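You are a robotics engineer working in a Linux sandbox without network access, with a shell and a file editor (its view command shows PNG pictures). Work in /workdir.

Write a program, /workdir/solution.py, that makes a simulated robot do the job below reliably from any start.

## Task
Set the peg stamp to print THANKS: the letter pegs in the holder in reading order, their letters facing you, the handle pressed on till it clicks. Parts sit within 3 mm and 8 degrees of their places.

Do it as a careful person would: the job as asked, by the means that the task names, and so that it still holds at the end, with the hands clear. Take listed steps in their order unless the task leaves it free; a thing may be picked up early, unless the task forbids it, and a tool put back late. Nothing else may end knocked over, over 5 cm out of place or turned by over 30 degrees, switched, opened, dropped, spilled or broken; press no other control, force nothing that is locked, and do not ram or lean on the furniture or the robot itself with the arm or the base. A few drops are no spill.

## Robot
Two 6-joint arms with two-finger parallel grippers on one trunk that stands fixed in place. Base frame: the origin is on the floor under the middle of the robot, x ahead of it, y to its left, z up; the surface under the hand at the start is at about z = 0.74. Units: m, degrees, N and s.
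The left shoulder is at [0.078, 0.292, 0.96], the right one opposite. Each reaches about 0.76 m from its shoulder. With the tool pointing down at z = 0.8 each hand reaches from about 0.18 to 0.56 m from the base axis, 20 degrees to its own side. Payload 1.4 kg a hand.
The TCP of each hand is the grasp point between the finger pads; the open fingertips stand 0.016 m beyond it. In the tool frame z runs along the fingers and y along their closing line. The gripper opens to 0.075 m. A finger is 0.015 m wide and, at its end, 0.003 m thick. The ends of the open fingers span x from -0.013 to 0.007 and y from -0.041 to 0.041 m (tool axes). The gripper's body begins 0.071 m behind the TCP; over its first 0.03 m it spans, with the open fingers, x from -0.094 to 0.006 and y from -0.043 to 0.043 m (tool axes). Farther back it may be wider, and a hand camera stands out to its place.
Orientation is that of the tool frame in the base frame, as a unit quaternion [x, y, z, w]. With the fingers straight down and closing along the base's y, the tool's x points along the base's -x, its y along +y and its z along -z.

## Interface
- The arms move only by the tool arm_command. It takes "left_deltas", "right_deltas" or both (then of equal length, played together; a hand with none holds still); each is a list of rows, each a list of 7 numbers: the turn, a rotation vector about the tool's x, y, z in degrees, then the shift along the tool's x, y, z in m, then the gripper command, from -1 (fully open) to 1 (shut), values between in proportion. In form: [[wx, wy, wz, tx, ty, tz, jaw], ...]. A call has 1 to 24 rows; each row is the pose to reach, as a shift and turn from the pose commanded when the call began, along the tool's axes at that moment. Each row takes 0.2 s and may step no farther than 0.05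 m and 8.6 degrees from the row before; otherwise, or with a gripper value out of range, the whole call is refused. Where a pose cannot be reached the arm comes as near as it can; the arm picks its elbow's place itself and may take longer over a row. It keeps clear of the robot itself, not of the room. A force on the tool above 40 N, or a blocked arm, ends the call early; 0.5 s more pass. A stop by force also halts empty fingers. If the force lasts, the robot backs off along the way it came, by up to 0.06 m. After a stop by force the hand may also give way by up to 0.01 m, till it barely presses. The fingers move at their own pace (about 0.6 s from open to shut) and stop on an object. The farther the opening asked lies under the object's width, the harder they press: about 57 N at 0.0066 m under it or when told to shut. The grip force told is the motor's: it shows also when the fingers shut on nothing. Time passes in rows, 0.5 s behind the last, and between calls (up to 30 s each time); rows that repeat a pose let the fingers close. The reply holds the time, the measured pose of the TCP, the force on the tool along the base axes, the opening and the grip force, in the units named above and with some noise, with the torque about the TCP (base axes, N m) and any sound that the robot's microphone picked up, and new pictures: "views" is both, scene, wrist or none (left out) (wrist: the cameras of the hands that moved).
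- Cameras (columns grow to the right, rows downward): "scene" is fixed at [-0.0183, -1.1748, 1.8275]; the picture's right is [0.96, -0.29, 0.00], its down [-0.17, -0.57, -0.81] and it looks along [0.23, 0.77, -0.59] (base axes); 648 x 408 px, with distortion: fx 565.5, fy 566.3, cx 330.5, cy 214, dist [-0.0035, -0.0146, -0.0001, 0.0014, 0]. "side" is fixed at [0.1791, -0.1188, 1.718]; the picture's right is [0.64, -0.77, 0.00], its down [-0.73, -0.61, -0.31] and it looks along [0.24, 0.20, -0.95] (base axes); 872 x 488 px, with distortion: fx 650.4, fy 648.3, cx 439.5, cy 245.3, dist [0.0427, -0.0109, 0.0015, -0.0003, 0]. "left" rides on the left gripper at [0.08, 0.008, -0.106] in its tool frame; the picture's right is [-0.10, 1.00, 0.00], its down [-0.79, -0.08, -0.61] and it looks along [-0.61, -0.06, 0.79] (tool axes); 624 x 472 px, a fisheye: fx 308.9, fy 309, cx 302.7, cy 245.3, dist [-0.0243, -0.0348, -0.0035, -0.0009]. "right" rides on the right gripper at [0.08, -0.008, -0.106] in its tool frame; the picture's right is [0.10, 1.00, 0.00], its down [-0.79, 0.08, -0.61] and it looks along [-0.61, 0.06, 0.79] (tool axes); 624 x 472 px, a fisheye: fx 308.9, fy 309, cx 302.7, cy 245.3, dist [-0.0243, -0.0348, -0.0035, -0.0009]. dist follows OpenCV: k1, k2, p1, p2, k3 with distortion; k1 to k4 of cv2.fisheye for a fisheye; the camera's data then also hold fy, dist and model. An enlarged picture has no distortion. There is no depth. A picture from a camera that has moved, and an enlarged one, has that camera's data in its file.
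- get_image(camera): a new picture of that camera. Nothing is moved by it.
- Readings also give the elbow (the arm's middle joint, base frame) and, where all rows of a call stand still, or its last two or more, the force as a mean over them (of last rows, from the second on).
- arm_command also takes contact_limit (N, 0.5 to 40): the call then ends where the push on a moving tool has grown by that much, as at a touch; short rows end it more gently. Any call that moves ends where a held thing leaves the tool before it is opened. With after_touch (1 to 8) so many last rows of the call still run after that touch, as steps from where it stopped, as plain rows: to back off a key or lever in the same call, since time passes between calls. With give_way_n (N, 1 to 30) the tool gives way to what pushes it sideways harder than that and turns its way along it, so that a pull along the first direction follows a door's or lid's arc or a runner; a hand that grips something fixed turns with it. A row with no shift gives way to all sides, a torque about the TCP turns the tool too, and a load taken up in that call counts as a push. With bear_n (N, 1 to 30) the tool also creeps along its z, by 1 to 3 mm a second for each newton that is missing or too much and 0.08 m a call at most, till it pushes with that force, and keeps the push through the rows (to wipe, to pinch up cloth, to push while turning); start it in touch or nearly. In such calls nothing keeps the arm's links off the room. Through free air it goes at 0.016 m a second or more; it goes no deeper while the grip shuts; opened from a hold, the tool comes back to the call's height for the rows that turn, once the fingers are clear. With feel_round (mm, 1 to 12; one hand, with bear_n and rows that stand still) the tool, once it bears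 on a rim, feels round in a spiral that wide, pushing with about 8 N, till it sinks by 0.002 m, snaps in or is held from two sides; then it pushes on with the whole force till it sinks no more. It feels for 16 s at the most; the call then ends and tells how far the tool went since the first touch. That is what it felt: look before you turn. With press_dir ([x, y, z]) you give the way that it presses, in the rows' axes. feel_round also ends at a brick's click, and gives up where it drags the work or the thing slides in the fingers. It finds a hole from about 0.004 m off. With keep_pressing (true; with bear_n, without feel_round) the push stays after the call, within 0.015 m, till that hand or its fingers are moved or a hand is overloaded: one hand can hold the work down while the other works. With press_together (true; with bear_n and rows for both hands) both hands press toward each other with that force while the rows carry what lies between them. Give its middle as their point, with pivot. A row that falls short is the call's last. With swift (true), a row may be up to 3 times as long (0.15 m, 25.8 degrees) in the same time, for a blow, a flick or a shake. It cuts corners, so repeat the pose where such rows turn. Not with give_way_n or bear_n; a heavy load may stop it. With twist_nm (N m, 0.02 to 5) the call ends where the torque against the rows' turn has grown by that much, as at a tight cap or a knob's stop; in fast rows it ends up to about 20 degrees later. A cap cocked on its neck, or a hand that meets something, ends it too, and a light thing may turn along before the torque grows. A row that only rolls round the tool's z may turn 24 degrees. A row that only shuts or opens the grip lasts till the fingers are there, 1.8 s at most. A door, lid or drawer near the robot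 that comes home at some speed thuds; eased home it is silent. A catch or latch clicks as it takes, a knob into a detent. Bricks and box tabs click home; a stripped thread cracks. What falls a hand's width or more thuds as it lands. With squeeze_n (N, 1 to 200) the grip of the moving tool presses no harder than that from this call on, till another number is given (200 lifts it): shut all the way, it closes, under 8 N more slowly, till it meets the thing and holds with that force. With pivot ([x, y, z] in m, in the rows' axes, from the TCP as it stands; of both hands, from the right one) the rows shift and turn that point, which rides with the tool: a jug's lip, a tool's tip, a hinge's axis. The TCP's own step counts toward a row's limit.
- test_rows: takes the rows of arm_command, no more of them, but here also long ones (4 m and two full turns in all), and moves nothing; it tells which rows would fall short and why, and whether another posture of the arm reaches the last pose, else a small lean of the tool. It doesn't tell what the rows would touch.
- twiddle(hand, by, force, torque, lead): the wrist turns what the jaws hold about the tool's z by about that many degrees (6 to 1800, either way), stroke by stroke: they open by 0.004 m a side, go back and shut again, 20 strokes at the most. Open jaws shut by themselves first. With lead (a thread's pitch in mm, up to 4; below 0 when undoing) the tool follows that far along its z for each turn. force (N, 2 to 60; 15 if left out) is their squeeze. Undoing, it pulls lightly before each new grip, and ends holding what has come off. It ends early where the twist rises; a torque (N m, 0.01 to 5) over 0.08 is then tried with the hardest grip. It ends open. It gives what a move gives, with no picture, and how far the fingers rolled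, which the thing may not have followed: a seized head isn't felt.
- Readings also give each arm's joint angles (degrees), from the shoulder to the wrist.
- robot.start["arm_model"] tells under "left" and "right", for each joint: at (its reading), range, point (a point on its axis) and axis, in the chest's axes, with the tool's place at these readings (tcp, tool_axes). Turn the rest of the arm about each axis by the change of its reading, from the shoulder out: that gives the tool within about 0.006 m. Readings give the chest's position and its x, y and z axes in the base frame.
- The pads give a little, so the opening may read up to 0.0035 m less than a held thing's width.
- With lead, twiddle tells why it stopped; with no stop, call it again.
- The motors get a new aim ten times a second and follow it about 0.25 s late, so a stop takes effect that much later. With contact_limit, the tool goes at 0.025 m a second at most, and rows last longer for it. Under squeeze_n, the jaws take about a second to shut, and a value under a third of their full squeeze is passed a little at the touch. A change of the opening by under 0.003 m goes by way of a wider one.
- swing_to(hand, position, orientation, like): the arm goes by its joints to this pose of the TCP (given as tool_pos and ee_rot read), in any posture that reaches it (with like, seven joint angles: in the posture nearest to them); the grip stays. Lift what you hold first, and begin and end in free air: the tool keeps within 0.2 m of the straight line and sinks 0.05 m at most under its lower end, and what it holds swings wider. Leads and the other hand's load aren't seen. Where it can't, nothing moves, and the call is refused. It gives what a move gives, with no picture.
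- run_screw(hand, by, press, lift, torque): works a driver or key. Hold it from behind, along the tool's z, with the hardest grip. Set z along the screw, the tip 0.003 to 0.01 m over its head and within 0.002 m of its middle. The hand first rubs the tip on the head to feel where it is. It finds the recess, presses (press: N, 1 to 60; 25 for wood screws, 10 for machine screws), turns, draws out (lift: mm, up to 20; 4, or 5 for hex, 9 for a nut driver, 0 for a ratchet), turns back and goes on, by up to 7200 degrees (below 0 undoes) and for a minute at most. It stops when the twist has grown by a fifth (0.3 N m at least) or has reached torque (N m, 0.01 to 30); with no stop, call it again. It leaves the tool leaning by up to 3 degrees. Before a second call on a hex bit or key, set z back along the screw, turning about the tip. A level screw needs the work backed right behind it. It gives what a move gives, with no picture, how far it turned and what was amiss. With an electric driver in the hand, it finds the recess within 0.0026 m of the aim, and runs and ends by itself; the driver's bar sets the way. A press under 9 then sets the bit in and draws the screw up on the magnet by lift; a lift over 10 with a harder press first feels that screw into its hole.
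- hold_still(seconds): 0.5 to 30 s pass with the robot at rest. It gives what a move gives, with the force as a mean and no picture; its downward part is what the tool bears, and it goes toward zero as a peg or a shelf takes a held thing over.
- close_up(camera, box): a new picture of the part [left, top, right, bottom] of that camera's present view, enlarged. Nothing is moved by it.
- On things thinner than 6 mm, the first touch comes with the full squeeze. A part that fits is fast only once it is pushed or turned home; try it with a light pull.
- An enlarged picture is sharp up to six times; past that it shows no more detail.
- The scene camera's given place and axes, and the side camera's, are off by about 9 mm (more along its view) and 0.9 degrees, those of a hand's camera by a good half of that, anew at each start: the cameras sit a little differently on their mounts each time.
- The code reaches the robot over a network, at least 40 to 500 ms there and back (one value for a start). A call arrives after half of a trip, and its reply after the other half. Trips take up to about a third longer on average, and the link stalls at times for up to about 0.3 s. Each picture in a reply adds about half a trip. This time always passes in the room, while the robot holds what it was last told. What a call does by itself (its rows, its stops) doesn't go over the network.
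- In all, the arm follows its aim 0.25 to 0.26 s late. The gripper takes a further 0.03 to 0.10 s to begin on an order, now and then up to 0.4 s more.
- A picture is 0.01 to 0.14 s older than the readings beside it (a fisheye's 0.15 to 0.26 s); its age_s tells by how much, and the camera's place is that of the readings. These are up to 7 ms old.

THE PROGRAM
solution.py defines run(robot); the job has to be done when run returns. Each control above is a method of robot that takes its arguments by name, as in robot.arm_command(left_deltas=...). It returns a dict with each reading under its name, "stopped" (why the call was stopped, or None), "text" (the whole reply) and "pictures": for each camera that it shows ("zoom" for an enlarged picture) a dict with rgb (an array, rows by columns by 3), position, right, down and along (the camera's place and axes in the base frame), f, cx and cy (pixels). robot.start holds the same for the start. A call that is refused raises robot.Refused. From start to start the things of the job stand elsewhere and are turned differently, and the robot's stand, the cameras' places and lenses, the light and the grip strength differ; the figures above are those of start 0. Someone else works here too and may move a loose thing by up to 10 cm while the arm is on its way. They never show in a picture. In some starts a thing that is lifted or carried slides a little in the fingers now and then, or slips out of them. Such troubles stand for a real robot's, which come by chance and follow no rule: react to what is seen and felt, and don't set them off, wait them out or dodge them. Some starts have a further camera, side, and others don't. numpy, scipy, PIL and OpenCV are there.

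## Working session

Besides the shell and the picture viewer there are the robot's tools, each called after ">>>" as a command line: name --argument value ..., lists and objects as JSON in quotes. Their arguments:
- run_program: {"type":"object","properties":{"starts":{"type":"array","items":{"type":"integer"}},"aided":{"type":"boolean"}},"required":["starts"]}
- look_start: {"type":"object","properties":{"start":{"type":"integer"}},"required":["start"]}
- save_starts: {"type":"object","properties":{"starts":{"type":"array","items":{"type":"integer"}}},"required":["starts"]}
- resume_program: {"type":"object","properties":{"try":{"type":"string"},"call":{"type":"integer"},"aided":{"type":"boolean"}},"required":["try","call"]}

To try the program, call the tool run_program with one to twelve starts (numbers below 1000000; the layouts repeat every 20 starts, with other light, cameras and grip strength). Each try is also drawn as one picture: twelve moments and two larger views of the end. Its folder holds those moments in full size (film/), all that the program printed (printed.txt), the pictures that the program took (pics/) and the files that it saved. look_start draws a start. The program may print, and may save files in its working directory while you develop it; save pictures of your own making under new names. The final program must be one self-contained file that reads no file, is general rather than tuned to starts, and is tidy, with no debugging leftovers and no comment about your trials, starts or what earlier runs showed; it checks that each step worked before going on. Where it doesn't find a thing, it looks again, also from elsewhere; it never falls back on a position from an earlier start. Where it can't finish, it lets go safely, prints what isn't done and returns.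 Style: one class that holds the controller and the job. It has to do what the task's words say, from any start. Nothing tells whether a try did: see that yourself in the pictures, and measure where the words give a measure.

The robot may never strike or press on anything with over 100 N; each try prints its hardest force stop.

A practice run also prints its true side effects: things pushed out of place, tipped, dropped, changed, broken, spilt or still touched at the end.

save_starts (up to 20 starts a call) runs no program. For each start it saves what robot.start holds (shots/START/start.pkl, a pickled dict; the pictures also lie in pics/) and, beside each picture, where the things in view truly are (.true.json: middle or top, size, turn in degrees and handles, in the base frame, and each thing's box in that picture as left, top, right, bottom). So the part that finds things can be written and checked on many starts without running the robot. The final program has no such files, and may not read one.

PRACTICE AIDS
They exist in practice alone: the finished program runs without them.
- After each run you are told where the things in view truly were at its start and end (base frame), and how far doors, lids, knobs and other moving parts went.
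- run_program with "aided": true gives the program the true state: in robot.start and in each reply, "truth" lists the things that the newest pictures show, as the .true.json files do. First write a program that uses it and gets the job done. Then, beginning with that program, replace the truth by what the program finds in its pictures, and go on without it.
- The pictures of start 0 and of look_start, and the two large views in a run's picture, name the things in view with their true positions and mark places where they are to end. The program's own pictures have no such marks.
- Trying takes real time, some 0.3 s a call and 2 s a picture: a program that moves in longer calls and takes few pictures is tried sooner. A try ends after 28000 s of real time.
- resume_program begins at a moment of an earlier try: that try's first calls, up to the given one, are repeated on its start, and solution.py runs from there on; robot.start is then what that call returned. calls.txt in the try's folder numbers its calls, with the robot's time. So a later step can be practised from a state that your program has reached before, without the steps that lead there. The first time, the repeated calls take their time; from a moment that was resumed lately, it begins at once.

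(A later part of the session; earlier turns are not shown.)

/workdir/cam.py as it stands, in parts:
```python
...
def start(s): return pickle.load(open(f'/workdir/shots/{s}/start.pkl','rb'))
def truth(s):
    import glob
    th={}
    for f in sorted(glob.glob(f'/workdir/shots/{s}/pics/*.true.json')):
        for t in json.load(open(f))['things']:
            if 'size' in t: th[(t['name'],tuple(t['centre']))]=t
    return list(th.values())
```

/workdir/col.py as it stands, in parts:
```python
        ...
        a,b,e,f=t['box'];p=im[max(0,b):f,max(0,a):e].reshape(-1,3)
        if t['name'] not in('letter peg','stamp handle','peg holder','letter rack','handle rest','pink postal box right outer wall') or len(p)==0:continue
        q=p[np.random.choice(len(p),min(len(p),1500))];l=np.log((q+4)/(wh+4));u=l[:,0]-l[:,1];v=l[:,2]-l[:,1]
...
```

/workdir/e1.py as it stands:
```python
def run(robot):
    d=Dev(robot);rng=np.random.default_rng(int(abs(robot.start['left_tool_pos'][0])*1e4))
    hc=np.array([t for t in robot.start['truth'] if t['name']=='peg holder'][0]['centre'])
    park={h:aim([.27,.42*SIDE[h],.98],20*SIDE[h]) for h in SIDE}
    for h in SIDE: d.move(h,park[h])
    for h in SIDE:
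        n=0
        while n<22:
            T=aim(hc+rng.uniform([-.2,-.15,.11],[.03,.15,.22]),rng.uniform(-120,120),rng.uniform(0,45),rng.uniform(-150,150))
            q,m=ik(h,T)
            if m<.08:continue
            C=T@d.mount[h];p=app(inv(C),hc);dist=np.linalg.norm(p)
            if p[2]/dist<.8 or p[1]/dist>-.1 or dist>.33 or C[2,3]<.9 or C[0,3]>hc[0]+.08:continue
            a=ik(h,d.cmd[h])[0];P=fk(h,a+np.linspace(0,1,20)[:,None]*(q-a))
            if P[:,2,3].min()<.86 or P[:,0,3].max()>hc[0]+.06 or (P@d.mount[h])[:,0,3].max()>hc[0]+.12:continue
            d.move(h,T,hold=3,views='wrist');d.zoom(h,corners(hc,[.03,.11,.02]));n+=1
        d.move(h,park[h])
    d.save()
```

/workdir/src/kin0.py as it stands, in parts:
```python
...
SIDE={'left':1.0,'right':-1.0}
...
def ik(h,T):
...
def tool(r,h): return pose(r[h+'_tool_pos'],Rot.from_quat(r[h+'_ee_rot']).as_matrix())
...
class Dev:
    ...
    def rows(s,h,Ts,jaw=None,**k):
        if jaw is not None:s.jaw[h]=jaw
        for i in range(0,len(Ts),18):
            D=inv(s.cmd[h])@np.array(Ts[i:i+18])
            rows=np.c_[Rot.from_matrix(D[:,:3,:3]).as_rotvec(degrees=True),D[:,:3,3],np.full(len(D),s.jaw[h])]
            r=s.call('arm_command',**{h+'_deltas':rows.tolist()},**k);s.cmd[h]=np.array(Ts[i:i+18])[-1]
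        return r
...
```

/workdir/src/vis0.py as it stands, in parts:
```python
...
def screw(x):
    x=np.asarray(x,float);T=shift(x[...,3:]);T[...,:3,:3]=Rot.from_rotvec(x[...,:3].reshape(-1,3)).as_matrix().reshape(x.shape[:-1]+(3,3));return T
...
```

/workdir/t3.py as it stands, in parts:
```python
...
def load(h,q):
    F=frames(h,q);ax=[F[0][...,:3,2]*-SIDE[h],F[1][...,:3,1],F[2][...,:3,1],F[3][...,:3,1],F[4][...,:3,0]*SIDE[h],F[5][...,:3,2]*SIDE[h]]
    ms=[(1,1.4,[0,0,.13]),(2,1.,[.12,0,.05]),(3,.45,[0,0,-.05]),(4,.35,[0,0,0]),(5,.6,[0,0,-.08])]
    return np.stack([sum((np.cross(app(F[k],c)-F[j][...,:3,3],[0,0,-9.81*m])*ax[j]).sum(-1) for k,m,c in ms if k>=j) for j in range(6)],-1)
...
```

View /workdir/start0/pics/000_right.png

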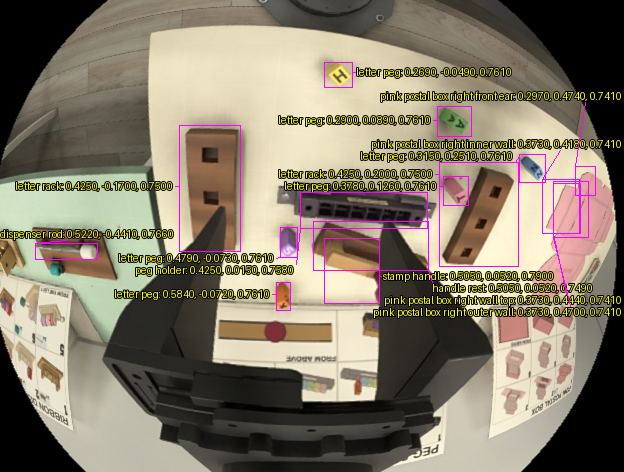

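View /workdir/start0/pics/000_scene.png

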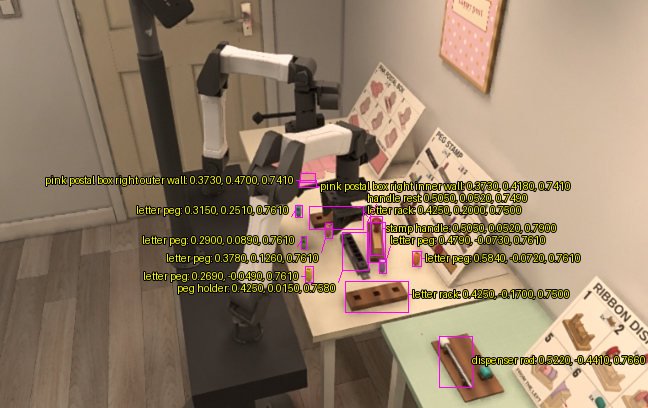

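```bash
cd /workdir; df -h . | tail -1; cat mont.py; cat e1.py | head -50; cat > lay.py <<'E'
from cam import *
ims=[]
for s in range(20):
    im=np.full((300,400,3),255,np.uint8);k=330
    def px(x,y): return np.stack([200-np.asarray(y)*k,300-(np.asarray(x)-.1)*k],-1)
    for t in truth(s):
        a=np.radians(t['yaw']);w,d,h=t['size'];c=np.array(t['centre']);n=t['name']
        if c[2]<.7 or abs(c[1])>.7: continue
        R=np.array([[np.cos(a),-np.sin(a)],[np.sin(a),np.cos(a)]])
        P=c[:2]+np.array([[1,1],[1,-1],[-1,-1],[-1,1]])*[w/2,d/2]@R.T
        col={'letter peg':(0,0,255),'stamp handle':(0,160,0),'peg holder':(0,0,0),'letter rack':(0,100,160),'handle rest':(200,100,0)}.get(n,(170,170,170))
        cv2.polylines(im,[px(P[:,0],P[:,1]).astype(np.int32)],True,col,1)
        if col==(170,170,170): cv2.putText(im,'%d'%((t['foot_top_z'][1]-.74)*1e3),tuple(px(c[0],c[1]).astype(int)),0,.3,(120,120,120))
    for y in(.3,-.3): cv2.circle(im,tuple(px(.06,y).astype(int)),int(.48*k),(230,200,230),1)
    cv2.putText(im,str(s),(5,20),0,.7,(0,0,0));cv2.rectangle(im,(0,0),(399,299),(0,0,0));ims.append(im)
cv2.imwrite('v/a.png',np.vstack([np.hstack(ims[i:i+4]) for i in range(0,20,4)]))
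E
python lay.py
```

```text
/dev/vda        252G  2.3G   79G   3% /
import sys,cv2,numpy as np
def mont(ims,cols,out,scale=1.0):
    ims=[cv2.imread(i) if isinstance(i,str) else i for i in ims]
    ims=[cv2.resize(i,None,fx=scale,fy=scale,interpolation=cv2.INTER_AREA if scale<1 else cv2.INTER_CUBIC) for i in ims]
    h=max(i.shape[0] for i in ims);w=max(i.shape[1] for i in ims)
    rows=(len(ims)+cols-1)//cols
    o=np.zeros((rows*h,cols*w,3),np.uint8)
    for k,i in enumerate(ims):
        o[k//cols*h:k//cols*h+i.shape[0],k%cols*w:k%cols*w+i.shape[1]]=i
    cv2.imwrite(out,o)
if __name__=='__main__':
    mont(sys.argv[4:],int(sys.argv[2]),sys.argv[1],float(sys.argv[3]))
def run(robot):
    d=Dev(robot);rng=np.random.default_rng(int(abs(robot.start['left_tool_pos'][0])*1e4))
    hc=np.array([t for t in robot.start['truth'] if t['name']=='peg holder'][0]['centre'])
    park={h:aim([.27,.42*SIDE[h],.98],20*SIDE[h]) for h in SIDE}
    for h in SIDE: d.move(h,park[h])
    for h in SIDE:
        n=0
        while n<22:
            T=aim(hc+rng.uniform([-.2,-.15,.11],[.03,.15,.22]),rng.uniform(-120,120),rng.uniform(0,45),rng.uniform(-150,150))
            q,m=ik(h,T)
            if m<.08:continue
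            C=T@d.mount[h];p=app(inv(C),hc);dist=np.linalg.norm(p)
            if p[2]/dist<.8 or p[1]/dist>-.1 or dist>.33 or C[2,3]<.9 or C[0,3]>hc[0]+.08:continue
            a=ik(h,d.cmd[h])[0];P=fk(h,a+np.linspace(0,1,20)[:,None]*(q-a))
            if P[:,2,3].min()<.86 or P[:,0,3].max()>hc[0]+.06 or (P@d.mount[h])[:,0,3].max()>hc[0]+.12:continue
            d.move(h,T,hold=3,views='wrist');d.zoom(h,corners(hc,[.03,.11,.02]));n+=1
        d.move(h,park[h])
    d.save()
```

View /workdir/v/a.png

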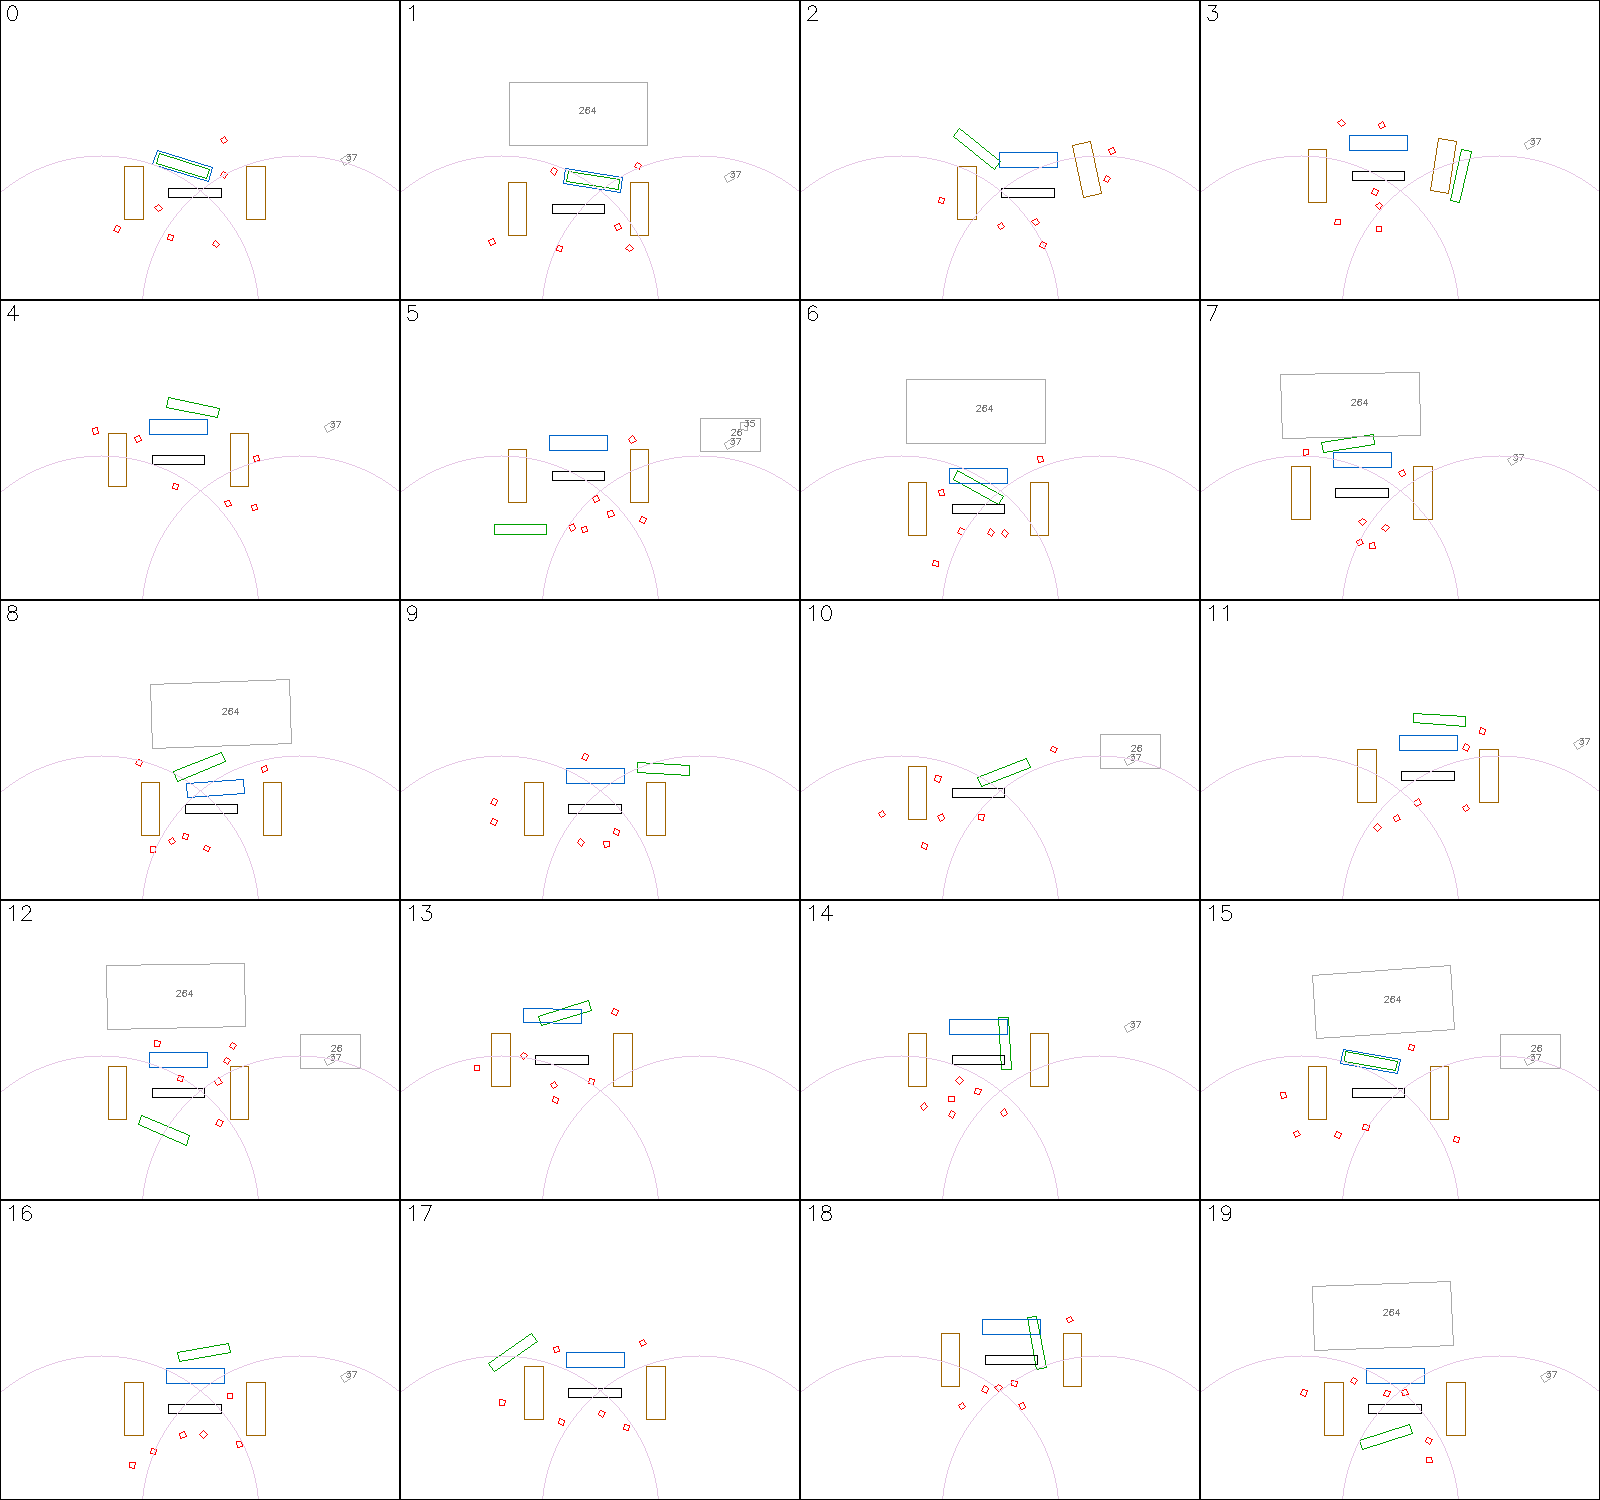

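```bash
cd /workdir; cat > t6.py <<'E'
exec(open('models.py').read())
exec(open('t3.py').read().split("out=pickle")[1].split("\n",1)[1].split("for s in")[0])
np.set_printoptions(precision=2,suppress=True,linewidth=200)
from cam import start
print(np.array([start(s)['chest position'] for s in range(20)]).std(0), start(0)['pictures']['left']['right'],start(0)['pictures']['left']['position'],start(0)['pictures']['left'].keys())
for s in (5,9,17):
    L=pickle.load(open(f'runs/006_start{s}/log.pkl','rb'));cmd={h:tool(L[0][2],h) for h in SIDE};D={h:[] for h in SIDE}
    for n,k,r in L[1:]:
        if n!='arm_command':continue
        h='left' if 'left_deltas' in k else 'right';rows=np.array(k[h+'_deltas']);P=cmd[h]@screw(np.c_[np.radians(rows[:,:3]),rows[:,3:6]]);q=ik(h,P)[0];q0=ik(h,cmd[h])[0];cmd[h]=P[-1]
        if len(rows)>4 and np.allclose(rows[-1],rows[-3]): D[h].append((np.degrees(q[-1]-ik(h,tool(r,h))[0]),np.degrees(q[-1]-q0),load(h,q[-1])))
    for h in SIDE:
        e,d,g=map(np.array,zip(*D[h]));print(s,h,len(e))
        for j in range(6):
            k=np.abs(d[:,j])>2;A=np.c_[np.sign(d[k,j]),g[k,j],np.ones(k.sum())];x=np.linalg.lstsq(A,e[k,j],rcond=None)[0];print('  ',j,x,'rms %.2f -> %.2f'%(np.sqrt((e[k,j]**2).mean()),(e[k,j]-A@x).std()))
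E
python t6.py
```

```text
[0. 0. 0.] [0.1 1.  0. ] [0.21 0.18 1.13] dict_keys(['position', 'right', 'down', 'along', 'f', 'cx', 'cy', 'fy', 'dist', 'model', 'age_s', 'rgb'])
5 left 22
   0 [ 0.16  0.   -0.11] rms 0.24 -> 0.15
   1 [ 0.43 -0.09  0.74] rms 0.41 -> 0.21
   2 [ 0.16  0.12 -0.56] rms 0.43 -> 0.39
   3 [ 0.22  0.07 -0.12] rms 0.33 -> 0.24
   4 [ 0.25 -0.4  -0.12] rms 0.31 -> 0.12
   5 [ 0.26  0.   -0.06] rms 0.31 -> 0.17
5 right 20
   0 [0.11 0.   0.  ] rms 0.14 -> 0.09
   1 [ 0.56 -0.11  1.  ] rms 0.53 -> 0.27
   2 [ 0.21  0.1  -0.61] rms 0.59 -> 0.53
   3 [ 0.14 -0.11  0.08] rms 0.42 -> 0.39
   4 [ 0.24  0.47 -0.03] rms 0.24 -> 0.10
   5 [0.27 0.   0.03] rms 0.32 -> 0.16
9 left 21
   0 [ 0.22  0.   -0.07] rms 0.29 -> 0.19
   1 [ 0.43 -0.05  0.4 ] rms 0.45 -> 0.24
   2 [ 0.24  0.01 -0.09] rms 0.38 -> 0.28
   3 [ 0.13 -0.2  -0.04] rms 0.26 -> 0.19
   4 [ 0.29  0.02 -0.09] rms 0.33 -> 0.16
   5 [ 0.21 -0.    0.04] rms 0.31 -> 0.23
9 right 22
   0 [0.15 0.   0.02] rms 0.21 -> 0.15
   1 [ 0.46 -0.06  0.59] rms 0.44 -> 0.26
   2 [ 0.36  0.44 -2.18] rms 0.55 -> 0.42
   3 [ 0.17 -0.35  0.03] rms 0.46 -> 0.38
   4 [ 0.22 -0.72 -0.08] rms 0.31 -> 0.12
   5 [0.2  0.   0.01] rms 0.30 -> 0.22
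17 left 24
   0 [0.11 0.   0.  ] rms 0.16 -> 0.11
   1 [ 0.25  0.03 -0.27] rms 0.38 -> 0.24
   2 [ 0.24 -0.12  0.64] rms 0.45 -> 0.38
   3 [ 0.04 -0.38  0.12] rms 0.36 -> 0.32
   4 [ 0.33 -0.05  0.06] rms 0.37 -> 0.15
   5 [0.18 0.   0.01] rms 0.24 -> 0.15
17 right 23
   0 [0.12 0.   0.05] rms 0.18 -> 0.12
   1 [ 0.45 -0.04  0.3 ] rms 0.49 -> 0.26
   2 [ 0.31  0.43 -2.11] rms 0.51 -> 0.39
   3 [ 0.26 -0.12 -0.07] rms 0.43 -> 0.29
   4 [0.27 0.17 0.12] rms 0.32 -> 0.16
   5 [ 0.19 -0.   -0.04] rms 0.26 -> 0.16
```

```bash
cd /workdir; python - <<'E'
from cam import start
import pickle
r=start(0);c=r['pictures']['left'];print(c['right'],c['position'],r['left_ee_rot'],r['left_tool_pos'])
L=pickle.load(open('runs/007_start9/log.pkl','rb'))
for n,k,r in L[17:22]:
    print(n,{a:b for a,b in k.items() if 'deltas' not in a},r['text'][:900],[ (kk,{a:b for a,b in v.items() if a!='rgb'}) for kk,v in r['pictures'].items()])
import cv2,numpy as np
im=cv2.imread('runs/007_start9/pics/023_zoom.png')[...,::-1];print((im==L[19][2]['pictures']['zoom']['rgb']).mean())
E
head -30 runs/007_start9/calls.txt | cut -c1-150; ls runs/007_start9/film
```

```text
[0.0955 0.9954 0.0039] [0.2057 0.1823 1.1263] [0.0, 1.0, 0.003, 0.001] [0.2854, 0.1753, 1.0204]
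arm_command {} clock: 29.6
left_tool_pos: [0.2997, 0.4966, 0.8979]
left_ee_rot: [0.001, 1.0, -0.004, -0.003]
left_contact_force: [1.9, -0.2, -1.0]
left_mean force: [1.32, 0.17, -0.8]
left_torque: [-0.01, -0.02, 0.07]
left_gripper_width: 0.075
left_grip_force: 0.0
left_joint angles: [-34.8, 18.8, 0.0, 101.5, 60.1, 89.8, -34.9]
left_elbow: [0.1476, 0.36, 1.207]
right_tool_pos: [0.2706, -0.4214, 0.979]
right_ee_rot: [0.174, 0.985, -0.001, -0.003]
right_contact_force: [0.1, 0.1, -0.2]
right_mean force: [-0.32, 0.25, -0.88]
right_torque: [-0.01, 0.01, -0.02]
right_gripper_width: 0.075
right_grip_force: 0.1
right_joint angles: [-28.3, 3.3, 0.0, 101.5, 75.4, 90.2, -8.3]
right_elbow: [0.0934, -0.3152, 1.2257]
left joints allow a turn about the tool's z of: [80.0, -160.0]
chest position: [0.0001, -0.0, 0.96]
chest axes: [[1.0, 0.0, 0.0], [0.0, 1.0, 0.0], [0.0, 0.0, 1.0]] []
arm_command {'views': 'wrist'} clock: 31.6
left_tool_pos: [0.2997, 0.4967, 0.898]
left_ee_rot: [0.001, 1.0, -0.004, -0.002]
left_contact_force: [0.6, 1.0, -1.1]
left_mean force: [0.75, 0.03, -0.67]
left_torque: [0.0, -0.03, 0.0]
left_gripper_width: 0.075
left_grip_force: 0.0
left_joint angles: [-34.8, 18.8, 0.0, 101.5, 60.1, 89.8, -34.9]
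left_elbow: [0.1476, 0.36, 1.207]
right_tool_pos: [0.2706, -0.4214, 0.979]
right_ee_rot: [0.174, 0.985, -0.001, -0.003]
right_contact_force: [-0.1, 0.9, -0.2]
right_mean force: [0.33, -0.02, -0.22]
right_torque: [0.02, -0.01, -0.05]
right_gripper_width: 0.075
right_grip_force: 0.0
right_joint angles: [-28.3, 3.3, 0.0, 101.5, 75.4, 90.2, -8.3]
right_elbow: [0.0934, -0.3152, 1.2257]
left joints allow a turn about the tool's z of: [80.0, -160.0]
chest position: [0.0001, -0.0, 0.96]
chest axes: [[1.0, 0.0, 0.0], [0.0, 1.0, 0.0], [0.0, 0.0, 1.0]] [('left', {'position': array([0.221 , 0.5049, 1.004 ]), 'right': array([ 0.099 ,  0.9951, -0.0093]), 'down': array([ 0.7898, -0.0728,  0.6091]), 'along': array([ 0.6053, -0.0676, -0.7931]), 'f': 308.9, 'cx': 302.7, 'cy': 245.3, 'fy': 309.0, 'dist': array([-0.0243, -0.0348, -0.0035, -0.0009]), 'model': 'fisheye', 'age_s': 0.199})]
close_up {'camera': 'left', 'box': [165, 172, 437, 311]} 2.08 times; it has an f, cx and cy of its own [('zoom', {'position': array([0.2209, 0.5049, 1.004 ]), 'right': array([ 0.099 ,  0.9951, -0.0093]), 'down': array([ 0.7898, -0.0728,  0.6091]), 'along': array([ 0.6053, -0.0676, -0.7931]), 'f': 642.0, 'cx': 316.4, 'cy': 320.9, 'age_s': 0.223})]
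arm_command {'views': 'wrist'} clock: 34.1
left_tool_pos: [0.2999, 0.4966, 0.899]
left_ee_rot: [0.001, 1.0, -0.002, -0.001]
left_contact_force: [2.3, -0.3, -0.5]
left_mean force: [1.48, 0.64, -0.16]
left_torque: [-0.01, -0.02, 0.01]
left_gripper_width: 0.0561
left_grip_force: 0.0
left_joint angles: [-34.8, 18.6, 0.0, 101.5, 60.1, 89.8, -34.9]
left_elbow: [0.1476, 0.36, 1.207]
right_tool_pos: [0.2706, -0.4214, 0.9791]
right_ee_rot: [0.174, 0.985, -0.002, -0.002]
right_contact_force: [0.7, -0.2, -0.6]
right_mean force: [0.21, -0.02, -0.34]
right_torque: [-0.01, 0.01, -0.02]
right_gripper_width: 0.075
right_grip_force: 0.0
right_joint angles: [-28.3, 3.3, 0.0, 101.5, 75.4, 90.2, -8.3]
right_elbow: [0.0934, -0.3152, 1.2257]
left joints allow a turn about the tool's z of: [80.0, -160.0]
chest position: [0.0001, -0.0, 0.96]
chest axes: [[1.0, 0.0, 0.0], [0.0, 1.0, 0.0], [0.0, 0.0, 1.0]] [('left', {'position': array([0.2207, 0.5053, 1.0048]), 'right': array([ 0.0987,  0.9951, -0.0073]), 'down': array([ 0.7879, -0.0736,  0.6114]), 'along': array([ 0.6078, -0.0661, -0.7913]), 'f': 308.9, 'cx': 302.7, 'cy': 245.3, 'fy': 309.0, 'dist': array([-0.0243, -0.0348, -0.0035, -0.0009]), 'model': 'fisheye', 'age_s': 0.209})]
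close_up {'camera': 'left', 'box': [165, 172, 437, 311]} 2.08 times; it has an f, cx and cy of its own [('zoom', {'position': array([0.2207, 0.5053, 1.0048]), 'right': array([ 0.0987,  0.9951, -0.0073]), 'down': array([ 0.7879, -0.0736,  0.6114]), 'along': array([ 0.6078, -0.0661, -0.7913]), 'f': 642.0, 'cx': 316.4, 'cy': 320.9, 'age_s': 0.2})]
1.0
1 2.9 s arm_command
2 7.1 s arm_command
3 8.3 s arm_command
4 8.5 s close_up
5 8.7 s close_up
6 11.4 s arm_command
7 11.6 s close_up
8 11.8 s close_up
9 16.1 s arm_command
10 16.2 s close_up
11 16.5 s close_up
12 20.8 s arm_command
13 23.9 s arm_command
14 24.0 s close_up
15 24.2 s close_up
16 28.5 s arm_command
17 29.6 s arm_command
18 31.6 s arm_command
19 31.8 s close_up
20 34.1 s arm_command
21 34.3 s close_up
22 36.6 s arm_command
23 36.8 s close_up
24 39.5 s arm_command
25 39.7 s close_up
26 42.1 s arm_command
27 42.3 s close_up
28 44.6 s arm_command
29 44.9 s close_up
30 46.6 s arm_command
00_0s.png
01_7s.png
02_24s.png
03_30s.png
04_37s.png
05_42s.png
06_57s.png
07_64s.png
08_70s.png
09_78s.png
10_94s.png
11_97s.png
```

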